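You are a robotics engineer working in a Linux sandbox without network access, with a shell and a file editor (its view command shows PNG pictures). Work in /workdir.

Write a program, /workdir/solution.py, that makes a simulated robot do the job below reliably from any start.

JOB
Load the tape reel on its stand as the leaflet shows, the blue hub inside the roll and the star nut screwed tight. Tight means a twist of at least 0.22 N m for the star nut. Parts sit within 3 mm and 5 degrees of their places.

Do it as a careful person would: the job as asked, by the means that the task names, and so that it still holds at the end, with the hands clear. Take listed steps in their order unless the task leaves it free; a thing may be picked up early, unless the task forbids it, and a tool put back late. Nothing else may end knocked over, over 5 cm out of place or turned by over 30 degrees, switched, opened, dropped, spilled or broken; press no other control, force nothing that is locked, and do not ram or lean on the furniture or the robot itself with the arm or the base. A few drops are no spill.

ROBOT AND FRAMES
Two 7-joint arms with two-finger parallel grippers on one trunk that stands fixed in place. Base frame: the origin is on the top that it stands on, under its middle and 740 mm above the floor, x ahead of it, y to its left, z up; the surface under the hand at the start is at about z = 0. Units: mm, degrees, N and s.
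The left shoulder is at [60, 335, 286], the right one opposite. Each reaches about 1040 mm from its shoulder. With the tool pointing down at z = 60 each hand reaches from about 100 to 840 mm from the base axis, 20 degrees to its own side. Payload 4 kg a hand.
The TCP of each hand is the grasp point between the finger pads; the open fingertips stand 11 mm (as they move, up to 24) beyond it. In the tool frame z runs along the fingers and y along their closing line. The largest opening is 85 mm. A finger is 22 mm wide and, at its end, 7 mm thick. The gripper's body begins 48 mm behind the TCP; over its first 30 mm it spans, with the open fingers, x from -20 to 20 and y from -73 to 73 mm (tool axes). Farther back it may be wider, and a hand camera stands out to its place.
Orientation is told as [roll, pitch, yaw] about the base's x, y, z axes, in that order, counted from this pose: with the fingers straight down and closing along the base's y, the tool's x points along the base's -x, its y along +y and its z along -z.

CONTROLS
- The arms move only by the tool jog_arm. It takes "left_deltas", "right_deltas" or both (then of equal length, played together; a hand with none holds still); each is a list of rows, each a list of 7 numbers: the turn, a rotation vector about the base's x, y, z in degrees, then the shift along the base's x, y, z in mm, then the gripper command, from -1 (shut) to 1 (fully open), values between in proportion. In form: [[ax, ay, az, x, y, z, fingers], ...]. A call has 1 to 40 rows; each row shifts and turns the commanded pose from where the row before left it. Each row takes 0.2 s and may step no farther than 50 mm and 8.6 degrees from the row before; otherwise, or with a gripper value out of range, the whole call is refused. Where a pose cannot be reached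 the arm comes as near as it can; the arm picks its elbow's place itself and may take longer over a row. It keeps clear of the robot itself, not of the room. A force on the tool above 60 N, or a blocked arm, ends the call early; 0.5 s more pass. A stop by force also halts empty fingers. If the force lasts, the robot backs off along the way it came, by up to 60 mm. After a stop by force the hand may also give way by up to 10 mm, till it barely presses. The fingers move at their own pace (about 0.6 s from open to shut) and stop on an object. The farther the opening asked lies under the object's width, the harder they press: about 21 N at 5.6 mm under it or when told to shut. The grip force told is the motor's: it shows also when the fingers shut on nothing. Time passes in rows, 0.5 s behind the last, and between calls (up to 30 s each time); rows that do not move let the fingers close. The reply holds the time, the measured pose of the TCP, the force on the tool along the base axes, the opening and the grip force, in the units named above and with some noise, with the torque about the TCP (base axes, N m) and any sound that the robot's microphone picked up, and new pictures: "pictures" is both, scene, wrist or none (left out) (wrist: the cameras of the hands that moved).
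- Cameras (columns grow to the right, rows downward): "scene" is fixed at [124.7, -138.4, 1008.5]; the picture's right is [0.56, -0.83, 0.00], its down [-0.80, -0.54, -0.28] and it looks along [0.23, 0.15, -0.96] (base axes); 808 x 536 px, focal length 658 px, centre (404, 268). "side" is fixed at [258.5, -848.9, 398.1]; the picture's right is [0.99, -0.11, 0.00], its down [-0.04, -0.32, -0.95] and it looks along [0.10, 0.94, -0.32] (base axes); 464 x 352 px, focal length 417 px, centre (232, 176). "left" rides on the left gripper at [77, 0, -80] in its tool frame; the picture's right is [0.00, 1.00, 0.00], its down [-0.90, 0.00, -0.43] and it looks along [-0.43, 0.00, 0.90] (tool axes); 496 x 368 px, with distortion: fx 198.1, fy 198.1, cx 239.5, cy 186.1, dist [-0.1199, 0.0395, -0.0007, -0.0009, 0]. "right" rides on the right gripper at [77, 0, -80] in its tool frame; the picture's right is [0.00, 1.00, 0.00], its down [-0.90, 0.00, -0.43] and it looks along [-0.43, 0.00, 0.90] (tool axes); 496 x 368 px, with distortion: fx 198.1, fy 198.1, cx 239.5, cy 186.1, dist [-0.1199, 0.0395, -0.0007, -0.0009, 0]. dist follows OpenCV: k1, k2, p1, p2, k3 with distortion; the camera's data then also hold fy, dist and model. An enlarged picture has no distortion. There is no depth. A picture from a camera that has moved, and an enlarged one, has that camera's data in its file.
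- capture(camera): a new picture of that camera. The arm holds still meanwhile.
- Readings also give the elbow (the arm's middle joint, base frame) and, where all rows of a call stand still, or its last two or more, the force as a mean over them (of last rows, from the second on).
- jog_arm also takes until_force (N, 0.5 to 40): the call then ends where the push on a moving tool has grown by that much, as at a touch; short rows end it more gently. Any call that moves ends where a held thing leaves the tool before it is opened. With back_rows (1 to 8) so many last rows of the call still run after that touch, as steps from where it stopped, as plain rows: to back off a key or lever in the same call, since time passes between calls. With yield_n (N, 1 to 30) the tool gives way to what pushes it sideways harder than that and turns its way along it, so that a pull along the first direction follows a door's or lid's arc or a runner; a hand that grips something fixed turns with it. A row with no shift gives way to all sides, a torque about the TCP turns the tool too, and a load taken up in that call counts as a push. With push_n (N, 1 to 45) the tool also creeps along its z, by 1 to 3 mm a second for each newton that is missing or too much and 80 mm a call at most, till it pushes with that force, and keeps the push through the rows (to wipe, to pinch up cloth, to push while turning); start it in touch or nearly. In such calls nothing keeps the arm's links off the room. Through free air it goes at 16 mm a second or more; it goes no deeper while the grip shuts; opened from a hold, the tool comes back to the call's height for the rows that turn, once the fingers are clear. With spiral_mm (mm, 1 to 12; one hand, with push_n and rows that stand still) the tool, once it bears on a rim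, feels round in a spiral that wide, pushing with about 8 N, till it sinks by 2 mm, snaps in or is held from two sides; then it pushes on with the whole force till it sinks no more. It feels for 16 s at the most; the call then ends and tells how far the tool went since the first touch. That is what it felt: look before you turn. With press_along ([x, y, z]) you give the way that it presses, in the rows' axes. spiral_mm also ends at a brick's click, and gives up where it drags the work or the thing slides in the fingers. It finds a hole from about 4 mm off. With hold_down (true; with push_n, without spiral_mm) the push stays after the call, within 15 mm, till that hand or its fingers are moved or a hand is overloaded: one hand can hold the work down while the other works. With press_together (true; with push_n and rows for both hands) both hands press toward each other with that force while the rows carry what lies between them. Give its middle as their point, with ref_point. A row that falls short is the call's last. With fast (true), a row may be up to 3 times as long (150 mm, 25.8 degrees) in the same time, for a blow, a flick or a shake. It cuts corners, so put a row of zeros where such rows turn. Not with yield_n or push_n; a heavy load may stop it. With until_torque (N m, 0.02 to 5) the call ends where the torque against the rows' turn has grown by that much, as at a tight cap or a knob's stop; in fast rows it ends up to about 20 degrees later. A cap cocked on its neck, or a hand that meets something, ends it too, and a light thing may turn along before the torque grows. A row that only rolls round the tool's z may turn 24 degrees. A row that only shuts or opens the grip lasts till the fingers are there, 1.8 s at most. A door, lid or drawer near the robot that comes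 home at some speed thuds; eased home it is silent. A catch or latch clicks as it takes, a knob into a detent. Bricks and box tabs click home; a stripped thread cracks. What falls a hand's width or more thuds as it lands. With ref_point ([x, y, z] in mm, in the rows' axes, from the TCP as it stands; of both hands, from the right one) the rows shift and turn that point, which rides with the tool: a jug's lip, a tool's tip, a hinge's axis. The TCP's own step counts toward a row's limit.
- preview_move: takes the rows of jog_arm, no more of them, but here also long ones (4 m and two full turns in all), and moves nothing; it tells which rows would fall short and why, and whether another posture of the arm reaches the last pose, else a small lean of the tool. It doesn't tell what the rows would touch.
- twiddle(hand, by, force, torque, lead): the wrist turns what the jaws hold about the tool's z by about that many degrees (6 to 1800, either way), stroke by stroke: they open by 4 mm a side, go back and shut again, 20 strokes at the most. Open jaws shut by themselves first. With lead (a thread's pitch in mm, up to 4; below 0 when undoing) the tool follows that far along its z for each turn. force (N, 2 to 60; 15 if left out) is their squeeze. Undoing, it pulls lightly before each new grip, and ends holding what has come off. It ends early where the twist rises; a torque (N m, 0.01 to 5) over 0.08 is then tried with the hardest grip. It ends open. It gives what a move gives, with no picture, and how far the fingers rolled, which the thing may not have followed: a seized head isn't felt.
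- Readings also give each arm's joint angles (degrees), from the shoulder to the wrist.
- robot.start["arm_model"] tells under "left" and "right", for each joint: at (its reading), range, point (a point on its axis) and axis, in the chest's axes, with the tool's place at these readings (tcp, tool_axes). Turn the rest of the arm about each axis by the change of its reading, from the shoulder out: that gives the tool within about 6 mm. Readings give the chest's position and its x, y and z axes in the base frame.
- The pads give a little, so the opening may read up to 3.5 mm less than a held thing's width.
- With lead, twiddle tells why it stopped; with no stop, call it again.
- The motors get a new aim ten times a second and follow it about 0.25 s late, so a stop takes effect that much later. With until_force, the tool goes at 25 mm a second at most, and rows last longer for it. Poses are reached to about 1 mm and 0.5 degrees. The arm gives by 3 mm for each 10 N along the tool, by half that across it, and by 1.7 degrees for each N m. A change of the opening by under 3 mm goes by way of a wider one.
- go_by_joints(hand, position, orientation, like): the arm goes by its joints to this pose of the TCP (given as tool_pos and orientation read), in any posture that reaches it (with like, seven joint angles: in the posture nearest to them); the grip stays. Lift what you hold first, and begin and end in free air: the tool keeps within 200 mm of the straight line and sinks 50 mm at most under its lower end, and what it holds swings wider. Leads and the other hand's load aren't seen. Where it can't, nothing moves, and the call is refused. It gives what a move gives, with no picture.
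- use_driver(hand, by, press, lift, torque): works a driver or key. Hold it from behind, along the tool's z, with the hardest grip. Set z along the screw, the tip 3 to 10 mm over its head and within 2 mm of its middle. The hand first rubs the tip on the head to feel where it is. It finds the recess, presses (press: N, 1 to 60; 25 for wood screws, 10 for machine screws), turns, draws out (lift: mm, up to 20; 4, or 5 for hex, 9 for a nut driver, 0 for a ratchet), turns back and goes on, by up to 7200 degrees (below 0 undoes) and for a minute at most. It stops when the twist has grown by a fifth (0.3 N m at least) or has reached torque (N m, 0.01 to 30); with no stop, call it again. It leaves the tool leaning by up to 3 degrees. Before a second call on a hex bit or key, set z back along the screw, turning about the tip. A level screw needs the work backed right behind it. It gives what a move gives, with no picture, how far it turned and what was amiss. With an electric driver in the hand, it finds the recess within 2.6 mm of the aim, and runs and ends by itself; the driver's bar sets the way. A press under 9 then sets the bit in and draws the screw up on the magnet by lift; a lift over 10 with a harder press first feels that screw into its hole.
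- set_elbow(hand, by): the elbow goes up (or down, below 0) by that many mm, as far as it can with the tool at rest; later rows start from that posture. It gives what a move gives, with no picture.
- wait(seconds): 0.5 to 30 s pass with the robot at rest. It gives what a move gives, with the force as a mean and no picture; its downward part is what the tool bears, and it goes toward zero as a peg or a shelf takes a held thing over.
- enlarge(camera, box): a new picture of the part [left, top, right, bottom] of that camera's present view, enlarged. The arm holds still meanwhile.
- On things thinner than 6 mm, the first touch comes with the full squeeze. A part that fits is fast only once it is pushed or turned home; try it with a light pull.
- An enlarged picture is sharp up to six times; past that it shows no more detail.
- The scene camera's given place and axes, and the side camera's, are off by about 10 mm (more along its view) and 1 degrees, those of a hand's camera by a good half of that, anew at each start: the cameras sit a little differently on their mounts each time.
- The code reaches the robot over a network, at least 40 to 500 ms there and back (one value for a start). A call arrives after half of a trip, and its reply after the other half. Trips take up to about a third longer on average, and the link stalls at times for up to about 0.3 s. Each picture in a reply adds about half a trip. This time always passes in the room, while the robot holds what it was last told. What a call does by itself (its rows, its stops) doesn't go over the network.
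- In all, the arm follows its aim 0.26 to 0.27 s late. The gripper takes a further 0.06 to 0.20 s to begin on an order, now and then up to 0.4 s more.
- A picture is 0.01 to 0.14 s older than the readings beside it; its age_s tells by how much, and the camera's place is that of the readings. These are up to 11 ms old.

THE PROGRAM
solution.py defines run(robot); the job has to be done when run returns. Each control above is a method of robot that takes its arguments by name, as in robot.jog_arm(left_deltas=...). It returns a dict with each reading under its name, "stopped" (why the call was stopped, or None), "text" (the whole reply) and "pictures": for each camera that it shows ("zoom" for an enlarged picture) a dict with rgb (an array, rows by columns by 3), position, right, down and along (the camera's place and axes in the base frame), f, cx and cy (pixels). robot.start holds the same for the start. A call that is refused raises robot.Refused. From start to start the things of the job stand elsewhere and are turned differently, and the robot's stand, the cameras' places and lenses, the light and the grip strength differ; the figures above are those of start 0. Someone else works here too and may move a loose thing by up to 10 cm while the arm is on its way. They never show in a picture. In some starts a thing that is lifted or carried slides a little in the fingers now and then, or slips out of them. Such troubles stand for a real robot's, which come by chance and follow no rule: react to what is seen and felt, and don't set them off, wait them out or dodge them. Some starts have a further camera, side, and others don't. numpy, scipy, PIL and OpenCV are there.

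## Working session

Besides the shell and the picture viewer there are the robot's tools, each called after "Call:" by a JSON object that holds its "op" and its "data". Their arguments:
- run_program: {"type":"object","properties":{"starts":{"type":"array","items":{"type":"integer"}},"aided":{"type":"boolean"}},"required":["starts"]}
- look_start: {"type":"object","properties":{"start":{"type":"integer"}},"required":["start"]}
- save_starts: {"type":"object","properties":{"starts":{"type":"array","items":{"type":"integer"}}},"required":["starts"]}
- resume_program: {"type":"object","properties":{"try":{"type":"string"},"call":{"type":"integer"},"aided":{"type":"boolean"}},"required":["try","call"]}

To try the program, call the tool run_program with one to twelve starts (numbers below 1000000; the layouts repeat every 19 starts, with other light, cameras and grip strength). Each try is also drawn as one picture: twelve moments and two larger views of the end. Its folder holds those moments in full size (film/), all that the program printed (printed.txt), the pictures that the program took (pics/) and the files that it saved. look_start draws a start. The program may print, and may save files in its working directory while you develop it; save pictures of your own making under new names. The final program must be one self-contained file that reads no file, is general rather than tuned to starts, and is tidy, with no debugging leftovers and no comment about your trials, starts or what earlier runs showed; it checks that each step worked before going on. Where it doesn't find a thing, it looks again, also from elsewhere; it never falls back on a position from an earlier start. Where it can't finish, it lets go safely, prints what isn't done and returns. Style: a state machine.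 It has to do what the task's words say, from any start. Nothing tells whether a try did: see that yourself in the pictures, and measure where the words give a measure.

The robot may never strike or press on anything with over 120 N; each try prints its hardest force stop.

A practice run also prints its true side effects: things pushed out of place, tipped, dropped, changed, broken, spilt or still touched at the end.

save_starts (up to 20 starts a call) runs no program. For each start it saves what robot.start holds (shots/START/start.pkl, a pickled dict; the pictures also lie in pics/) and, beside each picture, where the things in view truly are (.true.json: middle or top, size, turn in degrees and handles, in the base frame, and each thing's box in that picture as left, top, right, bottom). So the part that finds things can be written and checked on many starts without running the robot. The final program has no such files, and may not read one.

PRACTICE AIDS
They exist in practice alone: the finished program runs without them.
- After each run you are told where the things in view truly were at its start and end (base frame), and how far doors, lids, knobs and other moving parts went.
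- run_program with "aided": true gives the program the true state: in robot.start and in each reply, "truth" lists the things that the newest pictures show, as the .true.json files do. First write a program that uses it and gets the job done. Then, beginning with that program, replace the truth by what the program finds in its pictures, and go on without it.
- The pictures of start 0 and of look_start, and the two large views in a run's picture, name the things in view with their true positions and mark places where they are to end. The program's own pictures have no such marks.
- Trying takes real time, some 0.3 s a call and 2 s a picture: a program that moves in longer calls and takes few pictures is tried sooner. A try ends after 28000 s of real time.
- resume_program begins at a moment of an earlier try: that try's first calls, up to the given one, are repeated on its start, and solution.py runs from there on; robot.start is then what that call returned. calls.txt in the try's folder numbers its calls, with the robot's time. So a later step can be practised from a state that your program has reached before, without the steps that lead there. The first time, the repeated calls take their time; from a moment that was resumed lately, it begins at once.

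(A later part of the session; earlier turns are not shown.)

```bash
cd /workdir && ls w && cat w/build.sh && wc -l w/p1.py w/p2.py w/p3.py && cat w/p3.py
```

```text
a.py
b.py
build.sh
c.py
c97.png
cal.py
cal2.py
cal3.py
cal4.py
cal5.py
cal6.py
cal7.py
cal97.py
cap.py
cap12.txt
cap2.py
cap9.txt
cast.py
cast2.py
col.py
col2.py
collect.py
d.py
dev.py
e.py
f.py
final_025.py
final_033.py
final_034.py
flip.py
flip2.py
flip3.py
flip4.py
flip5.py
g.py
h.py
i.py
j.py
k.py
l0.txt
l1.txt
lanes.py
lay.py
leaf.png
leaf2.py
leaf3.py
leaf4.py
lib0.py
m0.png
m1.png
m2.png
m3.png
m4.png
old_sol.py
p1.py
p1_b.py
p1_c.py
p1_d.py
p1_e.py
p1_old.py
p2.py
p2_b.py
p2_c.py
p2_d.py
p2_e.py
p2_old.py
p3.py
p3_b.py
p3_c.py
p3_d.py
p3_e.py
parts.pkl
refit.py
rim.py
shares.py
show.py
side.png
st.py
stands.pkl
t.png
t1.py
t2.py
tiles.pkl
v97.py
wrong.py
x_cast.py
x_drop.py
x_leaf.py
x_near.py
x_nut.py
x_turn.py
xlib.py
#!/bin/bash
cd /workdir
if [ "$1" = final ]; then cat w/p1.py w/p2.py w/p3.py | grep -v '# dev$' > solution.py
else cat w/p1.py w/p2.py w/p3.py w/dev.py > solution.py; fi
python -c "import ast;ast.parse(open('/workdir/solution.py').read())" && wc -l solution.py
  541 w/p1.py
  359 w/p2.py
  685 w/p3.py
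 1585 total


# ---------------------------------------------------------------------- the job

CARRY_OVER = SPINDLE_TOP + 9                    # height of a part's underside over the stand
SEAT_TOLERANCE = 5.0
HUB_CHAMFER = 3.0                               # from this far off, the hub still draws the roll to the middle
HOLD_NOISE = 2.2                                # how much two sightings of an unchanged hold may differ
PROBES = np.array([(0, 0), (0, 0), (2, 0), (-2, 0), (0, 1.5), (0, -1.5)])    # along the hand's x and y
STROKE = 120.0                                  # a turn that leaves the nut's lobes lying as before
SIGHT_LINE = np.linspace(CAMERA_PLACE, (0, 0, -20), 8)
TIPPING = (-48.0, 63.0)                         # the hand's first and last lean in turning a part over
TIPPING_LANE = np.array([(x, y, max(abs(x) - 130, 0) / 2)       # the underside of the hand and wrist meanwhile
                         for x in range(-320, 381, 35) for y in (-60, 0, 60)])


class State(Enum):
    SURVEY = auto()
    FIND = auto()
    GRASP = auto()
    SET_DOWN = auto()
    TURN_OVER = auto()
    CARRY = auto()
    THREAD = auto()
    SEAT = auto()
    SCREW = auto()
    VERIFY = auto()
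    RECOVER = auto()
    FINISH = auto()
    DONE = auto()


class Job:
    """The state machine: each state is a method that returns the next state."""

    SETBACKS_PER_PART = 12

    def __init__(self, robot):
        self.robot = robot
        self.arms = [Arm(robot, "left"), Arm(robot, "right")]
        self.arm = None                 # the arm at work; the other one is parked
        self.table = Table()
        self.scene_tint = usual_tint(robot.start["pictures"]["scene"])
        self.scene_shift = np.zeros(3)  # from the fixed camera's given place to its true one
        self.part = ORDER[0]            # the present part, as it looks the way it lies
        self.pose = None                # of the present part, where it lies
        self.hold = None                # of the present part in the hand's frame, while it is held
        self.tight = False
        self.setbacks = 0
        self.grips = []                 # the arm and yaw of each grip tried on the present part
        self.cramped = None             # the arm that last found no room to turn a part over

    def run(self):
        state = State.SURVEY
        while state is not State.DONE:
            if self.setbacks > self.SETBACKS_PER_PART:
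                state = State.FINISH
            log("==", state.name, ORDER[min(len(self.table.loaded), 6)].name)  # dev
            try:
                state = getattr(self, state.name.lower())()
            except (Trouble, self.robot.Refused) as trouble:
                print(f"{state.name.lower()}: {trouble}")
                self.setbacks += 1
                state = State.DONE if state is State.FINISH else getattr(trouble, "resume", None) or State.RECOVER
        missing = [part.name for part in ORDER if part not in self.table.loaded]
        print("Not done: " + ", ".join(missing) if missing else "The reel is loaded and the star nut is tight.")

    # ---- arms

    def other(self, arm):
        return self.arms[arm is self.arms[0]]

    def parking(self, arm):
        y = 0.0 if self.table.stand is None else self.table.stand[1]
        return np.array([255, arm.sign * max(320, arm.sign * y + 265), PARK_Z])

    def park(self, arm):
        place = self.parking(arm)
        if norm(arm.position - place) > 10:
            if arm is self.arm:
                self.over_stand(TRAVEL_Z)
            arm.to_height(PARK_Z)
            arm.swing_to(place, arm.heading(place) + 180)
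        if arm is self.arm:
            self.arm = None

    def use(self, arm):
        if arm is not self.arm:
            if self.arm:
                self.park(self.arm)
            self.arm = arm
            self.over_stand(TRAVEL_Z)

    def over_stand(self, z, yaw=None):
        """Bring the empty hand upright over the stand."""
        arm, stand = self.arm, self.table.stand
        if arm.aim[2] < LOOK_Z - 5:
            arm.to_height(LOOK_Z)
        if arm.aim[2] < z and apart(arm.aim, stand) > 60:
            arm.move(at(stand, arm.aim[2]), arm.easy_yaw(stand), 0.0)
        arm.move(at(stand, z), arm.easy_yaw(stand) if yaw is None else yaw, 0.0)
        arm.raise_elbow()

    def hover(self, position, yaw, lean):
        """Take the empty hand to a pose, by way of the stand if need be; tell whether there was room for it."""
        arm = self.arm

        def room():
            way = np.linspace((*arm.aim, arm.yaw, arm.lean), (*position, yaw, lean), 16)[1:]
            return min(self.table.tall_gap(pose[:3] + hand_points(OPEN) @ hand_axes(*pose[3:]).T) for pose in way)

        log("room", room())  # dev
        if room() < 15:
            self.over_stand(TRAVEL_Z)
        if room() < -10 - 5 * self.setbacks:        # the chart errs on the safe side, so dare more in time
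            return False
        if arm.move(position, yaw, lean, **({"step": 5, "feel": 3} if room() < 15 else {})):
            self.over_stand(TRAVEL_Z)
            return False
        return True

    def plan(self, pose):
        """The arm, yaw and lean with which the hand best gets at the present part."""
        part, table, choices = self.part, self.table, []
        points = hand_points(self.approach_opening())
        for arm in self.arms:
            middle = arm.heading(pose) + 180
            for yaw in np.arange(middle - 120 + (pose[5] - middle) % 5, middle + 121, 5):
                along, across = slopes(pose, yaw)
                lean = arm.best_lean(pose, yaw, along)
                if lean is not None:
                    place, axes = self.grip_place(pose, yaw, lean), hand_axes(yaw, lean)
                    blind = min(clearance(place + SIGHT_LINE @ axes.T, post) for post in table.stack()) < 12
                    tried = sum(arm is other and abs(yaw - before) < 25 for other, before in self.grips[1:])
                    cost = (table.crowding(place + points @ axes.T, part)
                            + (2.0 if part is ROLL else 0.6) * abs(lean - along) + across ** 2 / 2
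                            + abs(yaw - middle) / 40 + 6 * blind + 3 * (arm is not self.arm) + 4 * tried
                            + 40 * is_askew(part, pose, yaw, 1) + 50 * (arm is self.cramped and part not in ORDER)
                            + 100 * (not self.clear_of_other_hand(arm, pose)))
                    choices.append((cost, arm, yaw, lean))
        if not choices:
            raise Trouble(f"the {part.name} is out of reach")
        log("plan", [x.side if isinstance(x, Arm) else round(float(x), 1) for x in min(choices, key=lambda c: c[0])])  # dev
        return min(choices, key=lambda choice: choice[0])[1:]

    def clear_of_other_hand(self, arm, places):
        return apart(places, self.parking(self.other(arm))) > 265

    def approach_opening(self):
        return min(self.part.width + (-17 if self.part is ROLL else 17), OPEN)

    def grip_place(self, pose, yaw, lean):
        """The TCP for gripping the present part; fingers that lean against it meet it near their lower corner."""
        lean -= slopes(pose, yaw)[0]
        axes, tips = hand_axes(yaw, lean), fingertips(self.part.width)
        along = 0.0 if self.part is ROLL else np.interp(lean, (-48, -25, 25, 48), (-11, -8, 8, 11))
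        corner = axes @ (11 * np.sign(lean), 0, -tips)
        return pose[:3] + turn((*pose[3:5], 0)) @ at(-axes @ (along, 0, -tips), self.part.tip - corner[2])

    def look_at_part(self, place, margin=14.0):
        """A close picture of the present part, whose underside is at or near place."""
        middle = place[:3] + (0, 0, self.part.height / 2)
        return self.arm.look_closely(middle, self.part.radius + margin, self.table.stack())

    def locate_again(self, pose, least):
        """The present part's pose from where the hand is now, or None if it no longer lies near pose."""
        view = self.look_at_part(pose)
        if in_sight(view, self.part, pose) < 0.4:
            log("hidden", in_sight(view, self.part, pose))  # dev
            return pose
        pose, share = locate(view, self.part, pose)
        log("again", pose, round(share, 2), truth(self.part))  # dev
        keep("low", self.part, view, pose)  # dev
        return pose if share > least else None

    def close_on(self, pose, yaw, lean):
        """From just over the present part, bring the fingers down round it and grip."""
        part, arm, place = self.part, self.arm, self.grip_place(pose, yaw, lean)
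        arm.move(at(place, arm.aim[2]), yaw, lean)
        if arm.move(place + (0, 0, 3), step=4, feel=4) or arm.settle(place, 0.8, 0.8, step=1.5, feel=4):
            if arm.position[2] > place[2] + 1:
                raise Trouble(f"the fingers met something at the {part.name}")
        arm.grip(part.width if part is ROLL else SHUT)
        if not self.fingers_hold():
            raise Trouble(f"the fingers didn't get the {part.name}")

    # ---- the held part

    def note_hold(self, pose):
        arm = self.arm
        tilt = slopes(pose, arm.yaw)[0] - arm.lean
        self.hold = np.r_[(pose[:3] - arm.position) @ arm.axes, 0, tilt, pose[5] - arm.yaw]
        log("grip", self.hold, arm.gap)  # dev

    def held_place(self):
        return self.arm.position + self.arm.axes @ self.hold[:3]

    def tcp_for(self, xy, z, yaw=None):
        """The TCP that puts the held part, level, at a place."""
        return at(xy, z) - hand_axes(self.arm.yaw if yaw is None else yaw, -self.hold[4]) @ self.hold[:3]

    def bring(self, xy, z, yaw=None, **options):
        touched = self.arm.move(self.tcp_for(xy, z, yaw), yaw, -self.hold[4], **options)
        if not self.fingers_hold():
            raise Trouble(f"the {self.part.name} is no longer between the fingers")
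        return touched

    def fingers_hold(self):
        return abs(self.arm.gap - self.part.width) < 6.5

    def hand_from_part(self):
        """Points of the hand, with the fingers opened again, told from the held part when that is level."""
        opening = max(self.approach_opening(), self.part.width)
        return (hand_points(opening) - self.hold[:3]) @ hand_axes(self.arm.yaw, -self.hold[4]).T

    def measure_hold(self, guided=False):
        """See how the part lies in the fingers now: it may have slid, or also turned unless it is guided."""
        part, view = self.part, self.look_at_part(self.held_place(), 16).from_hand()
        slides = np.arange(-14, 11, 1.0)
        hold, share = match_outline(view, part, self.hold, (0, 0, slides, 0, 0, 0), (0, 1, 5, 0, 0, 0))
        log("hold sunk", hold - self.hold, round(share, 2), truth(part), self.held_place())  # dev
        if not guided:
            changes = (np.arange(-14, 15, 2), 0, slides[::3], 0, np.arange(-30, 31, 6), 0)
            turned = match_outline(view, part, self.hold, changes, (8, 1, 6, 1, 15, 5 * (part in STARS)))
            log("   turned", turned[0] - self.hold, round(turned[1], 2))  # dev
            if turned[1] > share + 0.15:
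                hold, share = turned
        keep("hold", part, view, hold, True)  # dev
        if share < 0.55 and not guided:
            raise Trouble(f"the {part.name} isn't seen in the fingers")
        if share >= 0.55 and norm((hold - self.hold)[:5]) > HOLD_NOISE:
            self.hold = hold

    def lift_off(self):
        """Take the held part gently from the stand, if it is on, at or partly under what is there."""
        part, arm, here = self.part, self.arm, self.held_place()
        overlap = self.table.stack_radius() + part.radius + 8 - apart(here, arm.spindle)
        if overlap <= 0 or here[2] > CARRY_OVER - 2:
            return
        if GREY in self.table.loaded and here[2] + part.radius * np.sin(np.radians(abs(arm.lean + self.hold[4]))) < 25:
            arm.to_height(arm.aim[2] + 4, step=2, feel=5)
            arm.move(arm.aim + at(overlap * unit(azimuth(here[:2] - arm.spindle)), 0), step=5, feel=5)
        elif arm.to_height(arm.aim[2] + CARRY_OVER - here[2], step=4, feel=15) and self.fingers_hold():
            self.let_go()
            raise Trouble(f"the {part.name} sticks on the stand", State.VERIFY)

    def carry_low(self, xy):
        """Take the held part to a place, no higher than the things on the way ask for."""
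        here = self.held_place()
        z = max(self.table.height_over(self.part, here, xy, self.hand_from_part()), here[2])
        if abs(self.arm.lean + self.hold[4]) > 2:
            self.arm.to_height(self.arm.aim[2] + z - here[2])
        self.bring(here, z)
        self.bring(xy, z)

    def spots_in_reach(self, room):
        """Free spots to which the arm can take the held part without passing out of its reach."""
        arm, spots = self.arm, self.table.free_spots(self.part, room)
        within = arm.reaches(ways(self.held_place(), spots), arm.yaw, -self.hold[4])
        return spots[within[-1] & np.all(within[1:] >= within[:-1], 0) & self.clear_of_other_hand(arm, spots)]

    def nearest_spots(self, room, near, far):
        """The spots in reach that lie between two distances from the shoulder, the easiest to get to first."""
        spots = self.spots_in_reach(room)
        spots = spots[(apart(spots, self.arm.shoulder) > near) & (apart(spots, self.arm.shoulder) < far)]
        return spots[np.argsort(self.table.way_costs(self.part, self.held_place(), spots))]

    def tipping_place(self):
        """A spot and a yaw at which the hand has room to lean far to either side of the arm."""
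        arm, spots = self.arm, self.nearest_spots(30, 340, 600)
        for spot in spots[spots[:, 0] > 90]:
            for yaw in arm.heading(spot) + np.array([90, 270, 70, 110, 250, 290]):
                lane = at(spot, 0) + TIPPING_LANE @ hand_axes(yaw).T
                if all(arm.reaches(spot, yaw, lean) for lean in TIPPING) and self.table.crowding(lane, self.part) < 5:
< truncated lines 377-499 >
...t(table.sightings(view, part, table.stand, 520))[:2]:
                log("lead", score, xy)  # dev
                if score > 1.0:
                    yield xy
                else:
                    doubtful.append((score, xy))
        for _, xy in sorted(doubtful, key=lambda lead: -lead[0])[:4]:
            yield xy

    def guesses(self, lead):
        """Go over a lead, and tell poses that the present part may have there: flat on the table first."""
        part, table = self.part, self.table
        for _ in range(2):
            arm, yaw, lean = self.plan(level_pose(lead))
            self.use(arm)
            if not self.hover(at(lead, LOOK_Z + 45 * (apart(lead, table.stand) < 110)), yaw, lean):
                return
            view = arm.look(table.stack())
            table.note(view, lead, 190)
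            places = [xy for score, xy in table.sightings(view, part, lead, 150) if score > 1.0]
            if not places or apart(places[0], lead) < 35:
                break
            lead = places[0]
        yield from map(level_pose, places[:2])
        view = arm.look_closely(at(lead, 20), part.radius + 80, table.stack())
        keep("wide", part, view, level_pose(lead), table=table)  # dev
        yield from likeliest(view, part, table.resting_poses(part, lead, 84))

    def find(self):
        """Look for the next part until a close picture shows it, upright or overturned."""
        table, part = self.table, ORDER[len(self.table.loaded)]
        if self.part in table.places:
            table.places[part] = table.places.pop(self.part)
        self.part = part
        for lead in self.leads():
            for guess in self.guesses(lead):
                view = self.look_at_part(guess, 0.15 * part.radius + 14)
                fits = [(shape, *locate(view, shape, guess)) for shape in (part, OVERTURNED.get(part)) if shape]
                shape, self.pose, share = max(fits, key=lambda fit: fit[2])
                log("found", self.pose, round(share, 2), truth(part), [round(fit[2], 2) for fit in fits])  # dev
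                keep("find", shape, view, self.pose)  # dev
                if share > 0.75 and self.pose[2] > -4 and not table.is_taken(part, self.pose):
                    table.places.pop(part, None)
                    self.part, table.places[shape] = shape, self.pose[:2]
                    return State.GRASP
        self.setbacks += 3
        raise Trouble(f"the {part.name} isn't seen on the table", State.VERIFY)

    def grasp(self):
        """Come down on the part, looking once more on the way, and grip it."""
        part = self.part
        arm, yaw, lean = self.plan(self.pose)
        self.use(arm)
        self.grips.append((arm, yaw))
        arm.opening = self.approach_opening()
        place = self.grip_place(self.pose, yaw, lean)
        if not self.hover(at(place, max(LOOK_Z, place[2] + 50)), yaw, lean):
            raise Trouble(f"there is no room for the hand over the {part.name}")
        arm.raise_elbow()
        arm.to_height(min(arm.aim[2], place[2] + 75))
        if arm.move(place + (0, 0, part.height - part.tip + 14), step=5, feel=5):
            raise Trouble(f"the hand met something over the {part.name}")
        pose = self.locate_again(self.pose, 0.65)
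        if pose is None or is_askew(part, pose, self.pose[5], 8):
            raise Trouble(f"the {part.name} is no longer where it was")
        self.close_on(pose, yaw, lean)
        pose = self.locate_again(pose, 0.55)
        if pose is None:
            raise Trouble(f"the {part.name} isn't seen in the fingers")
        self.note_hold(pose)
        if part in OVERTURNED.values():
            return State.TURN_OVER
        awkward = is_tilted(pose) or is_askew(part, self.pose, yaw, 1) or abs(lean) > (0 if part is NUT else 12)
        return State.SET_DOWN if awkward else State.CARRY

    def set_down(self):
        """Put the held part on a free spot where an upright hand can grip it."""
        part, table = self.part, self.table
        self.setbacks += 1
        self.lift_off()
        spots = self.nearest_spots(max(15, 50 - part.radius), WRIST_RANGE[0] + 20, WRIST_RANGE[1] - 20)
        hand = self.hand_from_part()
        spot = next((spot for spot in spots if table.crowding(at(spot, 0) + hand, part) < 5), None)
        if spot is None:
            raise Trouble(f"there is no free spot for the {part.name}")
        log("spot", spot)  # dev
        self.carry_low(spot)
        height = self.lower_to(spot, 0)
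        log("set down at", height)  # dev
        if height is not None and height > 8:
            self.measure_hold()
            if self.held_place()[2] > 8:
                table.bare[apart(table.GRID, spot) < part.radius + 15] = False
                raise Trouble(f"the {part.name} met something on its way down")
        self.let_go()
        return State.FIND

    def turn_over(self):
        """Grip an overturned part anew at a slant, and tip it so far that it settles upright when let go."""
        part, arm = self.part, self.arm
        self.setbacks += 1
        self.lift_off()
        spot, yaw = self.tipping_place()
        log("tipping at", spot, yaw)  # dev
        self.carry_low(spot)
        self.bring(spot, self.held_place()[2], yaw)
        self.lower_to(spot, 0)
        pose, self.hold = level_pose(self.held_place()), None
        self.table.places[part] = pose[:2]
        arm.grip(self.approach_opening())
        arm.to_height(arm.aim[2] + 12)
        self.close_on(pose, yaw, TIPPING[0])
        self.note_hold(pose)
        arm.to_height(arm.aim[2] + part.radius + 15)
        arm.move(arm.aim, yaw, TIPPING[1])
        arm.to_height(part.radius - 8, step=2, feel=3)
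        log("tipped", arm.position, arm.lean, arm.gap, arm.look() and truth(part))  # dev
        self.hold = None
        arm.grip(OPEN)
        arm.move(arm.aim + 80 * arm.axes[:, 2], step=8)
        arm.move(at(arm.aim, LOOK_Z), yaw, 0.0)
        return State.FIND

    def carry(self):
        """Take the part toward the stand, round the other parts if it can, and bring it over the spindle."""
        part, arm, table = self.part, self.arm, self.table
        self.lift_off()
        here = self.held_place()
        if here[2] < SOCKET_Z:
            spots = np.vstack([here[:2], self.spots_in_reach(8)])
            spots = spots[apart(spots, here) + apart(spots, arm.spindle) < apart(here, arm.spindle) + 140]
            costs = table.way_costs(part, here, spots) + 1.5 * table.way_costs(part, arm.spindle, spots)
            spot = spots[costs.argmin()]
            log("via", spot, here)  # dev
            if apart(spot, here) > 20:
                self.carry_low(spot)
        self.bring(self.held_place(), CARRY_OVER)
        self.bring(arm.spindle, CARRY_OVER, self.first_stroke_yaw() if part is NUT else arm.easy_yaw(arm.spindle, 90))
        return State.THREAD

    def thread(self):
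        """Get the part onto what guides it, by sight and by feel."""
        part, arm = self.part, self.arm
        yaw = arm.yaw
        for probe in PROBES:
            self.measure_hold()
            if part is NUT and (abs(self.hold[4]) > 4 or norm(self.hold[:2]) > 2.5):
                raise Trouble("the star nut has turned in the fingers")
            xy = arm.spindle + arm.axes[:2, :2] @ probe
            xy = xy + nudge()  # dev
            above = max(self.held_place()[2], part.entry + 4)
            if apart(self.held_place(), xy) > 3 or self.held_place()[2] < above or abs(arm.yaw - yaw) > 5:
                self.bring(self.held_place(), above)
                self.bring(xy, above, yaw)
            if above > part.entry + 12:
                self.bring(xy, part.entry + 8, step=5, feel=4)
            self.bring(xy, part.entry + 4, step=3, feel=4)
            if apart(self.held_place(), xy) > 0.7:
                arm.settle(self.tcp_for(xy, part.entry + 4), 0.7, 2.0, step=2, feel=4)
            log("at entry", self.held_place() - at(arm.spindle, part.entry))  # dev
            touched = self.bring(xy, part.entry - 6, step=0.8, feel=3)
            if part is NUT:
                if touched and self.start_thread():
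                    self.let_go()
                    return State.VERIFY
            else:
                if touched and self.held_place()[2] > part.entry - 2.5:
                    log("mouth", self.held_place() - at(arm.spindle, part.entry))  # dev
                    arm.circle_down(self.tcp_for(xy, self.held_place()[2]), 1.3, 4.5, feel=7)
                    log("circled", arm.stopped, self.held_place() - at(arm.spindle, part.entry), arm.force)  # dev
                    touched = self.bring(self.held_place(), part.entry - 6, step=0.8, feel=4)
                if not touched or self.held_place()[2] < part.entry - 2.5:
                    return State.SEAT
            arm.to_height(arm.aim[2] + max(part.entry + 5 - self.held_place()[2], 3), step=2, feel=15)
        raise Trouble(f"the {part.name} doesn't go onto the spindle")

    def seat(self):
        """Slide the part down, giving way to the spindle, and let go once it bears at the right height."""
        part, arm = self.part, self.arm
        xy = (arm.spindle + self.held_place()[:2]) / 2
        for attempt, feel in enumerate((3.5, 4, 5, 6, 7, 8, 10, 12)):
            arrived = arm.stopped and self.held_place()[2] < part.seat + 1
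            bears = arrived or self.lower_to(xy, part.seat, feel) or arm.force[2] > 4
            log("bears at", bears, self.held_place() - at(arm.spindle, 0), arm.force, arm.torque)  # dev
            if not bears or (attempt % 2 and self.held_place()[2] > part.seat + SEAT_TOLERANCE):
                self.measure_hold(guided=True)
            here = self.held_place()
            if bears and here[2] < part.seat + SEAT_TOLERANCE:
                self.let_go()
                return State.VERIFY
            if not bears:
                continue
            if norm(arm.force[:2]) > 1.5 and attempt % 2 == 0:
                xy = here[:2] + 0.15 * arm.force[:2]
            else:
                arm.circle_down(self.tcp_for(here, here[2] + 1), 1.0, 4.5, feel=feel + 3)
                xy = self.held_place()[:2]
        raise Trouble(f"the {part.name} doesn't go down to its seat")

    def screw(self):
        """Run the nut down, stroke by stroke in the middle of the wrist's range, and try its twist."""
        arm = self.arm
        start = self.first_stroke_yaw()
        start += (self.pose[5] - start + 30) % 60 - 30
        place = self.grip_place(level_pose(arm.spindle, NUT.seat + 1), start, 0.0)
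        arm.opening = self.approach_opening() + 4
        arm.move(place + (0, 0, 35), start, 0.0)
        if arm.settle(place, step=4, feel=5):
            raise Trouble("the fingers met something at the star nut")
        for _ in range(22):
            arm.raise_elbow()
            reply = self.robot.twiddle(hand=arm.side, by=STROKE, lead=THREAD_PITCH, torque=TIGHT, force=15)
            arm.read(reply, trust=1.0)
            log("twiddle", reply["stopped"], arm.position, round(arm.yaw - start), arm.gap, reply["fingers rolled"], reply["strokes"], truth(NUT))  # dev
            if arm.stopped:
                break
            arm.move(place, start)
        arm.grip(SHUT)
        if self.fingers_hold():
            arm.jog([[0, 0, -0.5, 0, 0, 0]] * 30, trust=1.0, until_torque=TIGHT - 0.05)
            log("twist", arm.torque, arm.stopped, arm.gap, arm.yaw)  # dev
            self.tight = bool(arm.stopped) and self.fingers_hold()
        self.let_go()
        if not self.tight:
            raise Trouble("the star nut isn't tight", State.VERIFY)
        return State.VERIFY

    def verify(self):
        """See whether the part sits level, in the middle and at its height, and what to do if not."""
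        part, arm = self.part, self.arm
        seat, stuck = level_pose(arm.spindle, part.seat), None
        tight, self.tight = self.tight, False
        for yaw in (arm.yaw, arm.yaw + np.copysign(80, arm.heading(seat) + 180 - arm.yaw)):
            self.over_stand(part.seat + 115, yaw)
            if part is not NUT or tight:
                view = self.look_at_part(seat)
                self.pose, share = locate(view, part, seat)
                log("verify", self.pose - seat, round(share, 2), truth(part))  # dev
                keep("verify", part, view, self.pose)  # dev
                seen = share > 0.7 and has_colour(view, part, self.pose).all()
                if seen and apart(self.pose, seat) < (HUB_CHAMFER if part is ROLL and len(self.grips) > 1 else 1.8):
                    self.table.loaded.append(part)
                    self.table.places.pop(part, None)
                    self.setbacks, self.grips = 0, []
                    return State.FINISH if part is NUT else State.FIND
                if seen and part is ROLL:
                    raise Trouble("the tape roll is off the middle", State.GRASP)
            self.over_stand(SPINDLE_TOP + 115, yaw)
            view = self.look_at_part(at(seat, (part.seat + SPINDLE_TOP) / 2), 14 + (SPINDLE_TOP - part.seat) / 2)
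            self.pose, share = locate_on_spindle(view, part, seat)
            log("on spindle", self.pose - seat, round(share, 2), truth(part))  # dev
            keep("spindle", part, view, self.pose)  # dev
            if share > 0.7 and has_colour(view, part, self.pose).all():
                if part is NUT and not tight:
                    return State.SCREW
                stuck = self.pose
        if stuck is None:
            raise Trouble(f"the {part.name} isn't on the spindle", State.FIND)
        self.pose = stuck
        raise Trouble(f"the {part.name} isn't down on its seat", State.SCREW if part is NUT else State.GRASP)

    def recover(self):
        """After a trouble: set down what is still held, else free the hand; then start on the part anew."""
        if self.table.stand is None or any(arm.spindle is None for arm in self.arms):
            return State.SURVEY
        if self.arm is None:
            return State.FIND
        if self.hold is not None and self.fingers_hold():
            return State.SET_DOWN
        if self.hold is not None: log("LOST at", self.held_place(), self.arm.gap)  # dev
        at_spindle = apart(self.arm.position, self.arm.spindle) < 25 and self.arm.position[2] < LOOK_Z + 25
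        self.let_go()
        log("now", self.arm.look() and truth(self.part))  # dev
        return State.VERIFY if at_spindle and self.part in ORDER else State.FIND

    def finish(self):
        """Leave nothing in the hands, and take them clear."""
        if self.arm:
            if self.hold is not None and self.fingers_hold():
                self.arm.to_height(self.arm.aim[2] - self.held_place()[2] - 3, step=3, feel=4)
            if len(self.table.loaded) < len(ORDER):
                self.let_go()
            self.park(self.arm)
        return State.DONE


def run(robot):
    robot = Spy(robot)  # dev
    Job(robot).run()
```

```bash
cd /workdir && sed -n 232,362p w/p3.py; cat w/x_near.py w/x_cast.py w/x_nut.py
```

```text
            self.hold = hold

    def lift_off(self):
        """Take the held part gently from the stand, if it is on, at or partly under what is there."""
        part, arm, here = self.part, self.arm, self.held_place()
        overlap = self.table.stack_radius() + part.radius + 8 - apart(here, arm.spindle)
        if overlap <= 0 or here[2] > CARRY_OVER - 2:
            return
        if GREY in self.table.loaded and here[2] + part.radius * np.sin(np.radians(abs(arm.lean + self.hold[4]))) < 25:
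            arm.to_height(arm.aim[2] + 4, step=2, feel=5)
            arm.move(arm.aim + at(overlap * unit(azimuth(here[:2] - arm.spindle)), 0), step=5, feel=5)
        elif arm.to_height(arm.aim[2] + CARRY_OVER - here[2], step=4, feel=15) and self.fingers_hold():
            self.let_go()
            raise Trouble(f"the {part.name} sticks on the stand", State.VERIFY)

    def carry_low(self, xy):
        """Take the held part to a place, no higher than the things on the way ask for."""
        here = self.held_place()
        z = max(self.table.height_over(self.part, here, xy, self.hand_from_part()), here[2])
        if abs(self.arm.lean + self.hold[4]) > 2:
            self.arm.to_height(self.arm.aim[2] + z - here[2])
        self.bring(here, z)
        self.bring(xy, z)

    def spots_in_reach(self, room):
        """Free spots to which the arm can take the held part without passing out of its reach."""
        arm, spots = self.arm, self.table.free_spots(self.part, room)
        within = arm.reaches(ways(self.held_place(), spots), arm.yaw, -self.hold[4])
        return spots[within[-1] & np.all(within[1:] >= within[:-1], 0) & self.clear_of_other_hand(arm, spots)]

    def nearest_spots(self, room, near, far):
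        """The spots in reach that lie between two distances from the shoulder, the easiest to get to first."""
        spots = self.spots_in_reach(room)
        spots = spots[(apart(spots, self.arm.shoulder) > near) & (apart(spots, self.arm.shoulder) < far)]
        return spots[np.argsort(self.table.way_costs(self.part, self.held_place(), spots))]

    def tipping_place(self):
        """A spot and a yaw at which the hand has room to lean far to either side of the arm."""
        arm, spots = self.arm, self.nearest_spots(30, 340, 600)
        for spot in spots[spots[:, 0] > 90]:
            for yaw in arm.heading(spot) + np.array([90, 270, 70, 110, 250, 290]):
                lane = at(spot, 0) + TIPPING_LANE @ hand_axes(yaw).T
                if all(arm.reaches(spot, yaw, lean) for lean in TIPPING) and self.table.crowding(lane, self.part) < 5:
                    return spot, yaw
        self.cramped = arm
        raise Trouble(f"the {arm.side} arm has no room to turn the {self.part.name} over")

    def lower_to(self, xy, z, feel=3.0):
        """Lower the held part, at last slowly, till it bears on something: its height then, or None."""
        touched = self.held_place()[2] > z + 6 and self.bring(xy, z + 4, step=4, feel=feel + 1.5)
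        return self.held_place()[2] if touched or self.bring(xy, z - 5, step=0.8, feel=feel) else None

    def let_go(self):
        if self.hold is not None:
            self.table.places[self.part] = self.held_place()[:2]
        self.hold = None
        self.arm.grip(self.approach_opening())
        if self.arm.to_height(self.arm.aim[2] + 25, step=5, feel=8):
            raise Trouble("the fingers caught on something")
        self.arm.to_height(max(LOOK_Z, self.arm.aim[2]))
        self.arm.grip(OPEN)

    def first_stroke_yaw(self):
        return self.arm.heading(self.arm.spindle) + 180 + STROKE / 2

    def start_thread(self):
        """Turn the nut on without letting go of it, and tell by a light pull whether the thread took."""
        arm, start = self.arm, self.arm.yaw
        log("engage", self.held_place() - at(arm.spindle, 0), arm.force, arm.torque)  # dev
        arm.jog([[0, 0, -STROKE / 15, 0, 0, 0]] * 15, trust=1.0, push_n=4, until_torque=0.25)
        log("turned", arm.stopped, self.held_place() - at(arm.spindle, 0), arm.force, arm.torque, arm.yaw - start, truth(NUT))  # dev
        if arm.stopped:
            arm.move(arm.aim, start + 10)
            return False
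        height = arm.position[2]
        arm.to_height(arm.aim[2] + 6, step=0.5, feel=8)
        log("pulled", self.held_place() - at(arm.spindle, 0), arm.force, arm.torque, truth(NUT))  # dev
        return arm.position[2] < height + 1.5 and self.fingers_hold()

    # ---- states

    def survey(self):
        """Find the stand, set both hand cameras right by its screws, and chart the table."""
        def stand_in(view):
            stand = find_stand(view, (450, 50), 330)
            return stand if stand[3] > 0.68 else None

        table = self.table
        if table.stand is None:
            table.stand = stand_in(View(self.robot.start["pictures"]["scene"], self.scene_tint))
        views = self.overview()
        seen = stand_in(views[0])
        for view in views:
            table.stand = stand_in(view) if table.stand is None else table.stand
        if table.stand is None:
            raise Trouble("the stand isn't seen")
        for arm, view in zip(self.arms[::-1], views[:0:-1]):
            if arm.spindle is None:
                self.use(arm)
                self.calibrate_camera()
            view.remount(arm.mount)
        if seen is not None:
            self.scene_shift = self.scene_shift + at(table.stand[:2] - seen[:2], 0)
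            views[0].position = views[0].given[0] + self.scene_shift
        table.chart(views[0])
        for view in views:
            table.note(view, table.stand, 520, drift=140 if view is views[0] else 0)
            log("places", {p.name[:6]: [int(v) for v in x] for p, x in table.places.items()})  # dev
        keep_chart(table)  # dev
        return State.FIND

    def overview(self):
        """Park both hands and take the pictures of the fixed camera and of each hand."""
        for arm in sorted(self.arms, key=lambda arm: arm is not self.arm):
            self.park(arm)
        scene = View(self.robot.capture(camera="scene")["pictures"]["scene"], self.scene_tint)
        scene.position = scene.position + self.scene_shift
        for arm in self.arms:
            scene.blank(arm.limbs(), 62)
        return [scene] + [arm.look() for arm in self.arms]

    def calibrate_camera(self):
        """Look at the stand's screws from several sides, and make the camera and the readings agree."""
        arm, stand = self.arm, self.table.stand
        easiest = arm.heading(stand) + 180
        middle = stand[2] + 90 * round((easiest - stand[2]) / 90)
        middle += np.copysign(20 * (self.setbacks % 3), easiest - middle)       # after a setback, from other sides
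        views, gaps = [], []
        for z, swing in ((250, -90), (LOOK_Z, -90), (75, -90), (75, 0), (75, 90)):
            arm.move(at(stand, z), middle + swing, 0.0)
            views.append(arm.look_closely(at(stand, SOCKET_Z), 85 if views else 125))

# experiment: put each small part once close beside the stand before it is loaded
RNG=np.random.default_rng(int(__import__('time').time()*1e3%1e6))
MOVED={}
_carry=Job.carry
def carry(s):
    part,arm,t=s.part,s.arm,s.table
    if part not in (NUT,COLLAR) or MOVED.get(part,0)>=(2 if part is NUT else 1): return _carry(s)
    MOVED[part]=MOVED.get(part,0)+1; s.lift_off(); hand=s.hand_from_part()
    for _ in range(300):
        a=RNG.uniform(0,360); u=unit(a); d=RNG.uniform(74,92); xy=arm.spindle+d*u
        loc=np.abs((xy-t.stand[:2])@unit([t.stand[2],t.stand[2]+90]).T)-PLATE_HALF
        yaw=arm.facing(xy,a+180); yaw2=arm.facing(xy,a)
        yaw=min((yaw,yaw2),key=lambda y:abs(y-arm.heading(xy)-180))
        far=arm.spindle+125*u
        if norm(np.maximum(loc,0))>part.radius+2 and all(arm.reaches(q,yaw,0) for q in (xy,far)) and all(apart(q,p).min()>r+50 for q in (xy,far) for p,r,_ in t.loose(part)) and t.read_map(t.to_tall,far)>80 and apart(far,(0,0))>170: break
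    else: return _carry(s)
    s.bring(s.held_place(),CARRY_OVER); s.bring(far,CARRY_OVER,yaw); s.bring(far,4); s.bring(xy,4,step=4,feel=3); s.lower_to(s.held_place(),0)
    s.let_go(); arm.look(); log('PUT',round(d),truth(part)); print('put',part.name,round(float(apart(t.places[part],arm.spindle)))); s.grips=[]; s.setbacks=0
    return State.FIND
Job.carry=carry

class Cast:
    def __init__(s,r):
        s.r=r; s.Refused=r.Refused; s.gain={}
        rng=np.random.default_rng(int(abs(r.start['left_tool_pos'][0]*1e3+r.start['pictures']['scene']['rgb'].mean()*1e4))%2**31)
        for cam in ('scene','left','right'):
            t=usual_tint(r.start['pictures'][cam])
            u=rng.choice([0.13,0.62]); v=0.4*u-0.01+rng.choice([-0.035,0.035]); l=rng.choice([4.6,5.0,5.4])
            g=np.exp([-(u-t[0]),-(v-t[1]),0.]); g*=np.exp(l-t[2])/g.mean(); s.gain[cam]=g
            _print(cam,u,round(v,2),l,end='; ')
        _print()
        s.start=s.fix(r.start,None)
    def fix(s,o,cam):
        o=dict(o); pics={}
        for k,p in (o.get('pictures') or {}).items():
            g=s.gain.get(cam if k=='zoom' else k,1)
            rgb=np.where(p['rgb']>=252,255,np.clip((p['rgb']+8.)*g-8,0,255)).astype(np.uint8)
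            pics[k]=dict(p,rgb=rgb)
        o['pictures']=pics; return o
    def __getattr__(s,name):
        f=getattr(s.r,name)
        return lambda **k: s.fix(f(**k),k.get('camera'))
_run2=run
def run(robot): _run2(Cast(robot))

# experiment: the nut alone, with aim errors
def _survey_then_nut():
    old=Job.survey
    def survey(s):
        st=old(s); s.table.loaded=list(ORDER[:6]); s.table.stack=lambda:[(s.table.stand,6,100.5)]; s.table.stack_radius=lambda:6
        return st
    Job.survey=survey
_survey_then_nut()
OFF=[np.zeros(2)]
def nudge(): return OFF[0]
def _screw(s): raise SystemExit
_st=Job.start_thread
TRIALS=[(0,0),(1,0),(0,1.5),(-2,0),(0,-2.5),(3,0),(0,0),(-.7,.7)]
def start_thread(s):
    arm=s.arm; y0=arm.yaw
    ok=_st(s); arm.look(); log('TRIAL',OFF[0],ok,truth(NUT))
    if ok:
        arm.move(arm.aim,y0+20,step=4); 
        t=arm.to_height(arm.aim[2]+8,step=.5,feel=8); log('undone',t,s.held_place())
        if t: arm.move(arm.aim,y0+60,step=4); t=arm.to_height(arm.aim[2]+8,step=.5,feel=8); log('undone',t,s.held_place())
    TRIALS.pop(0)
    if not TRIALS:
        s.setbacks=99; raise Trouble('end')
    OFF[0]=np.array(TRIALS[0],float)
    return False
Job.start_thread=start_thread
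PROBES=np.zeros((12,2))
```

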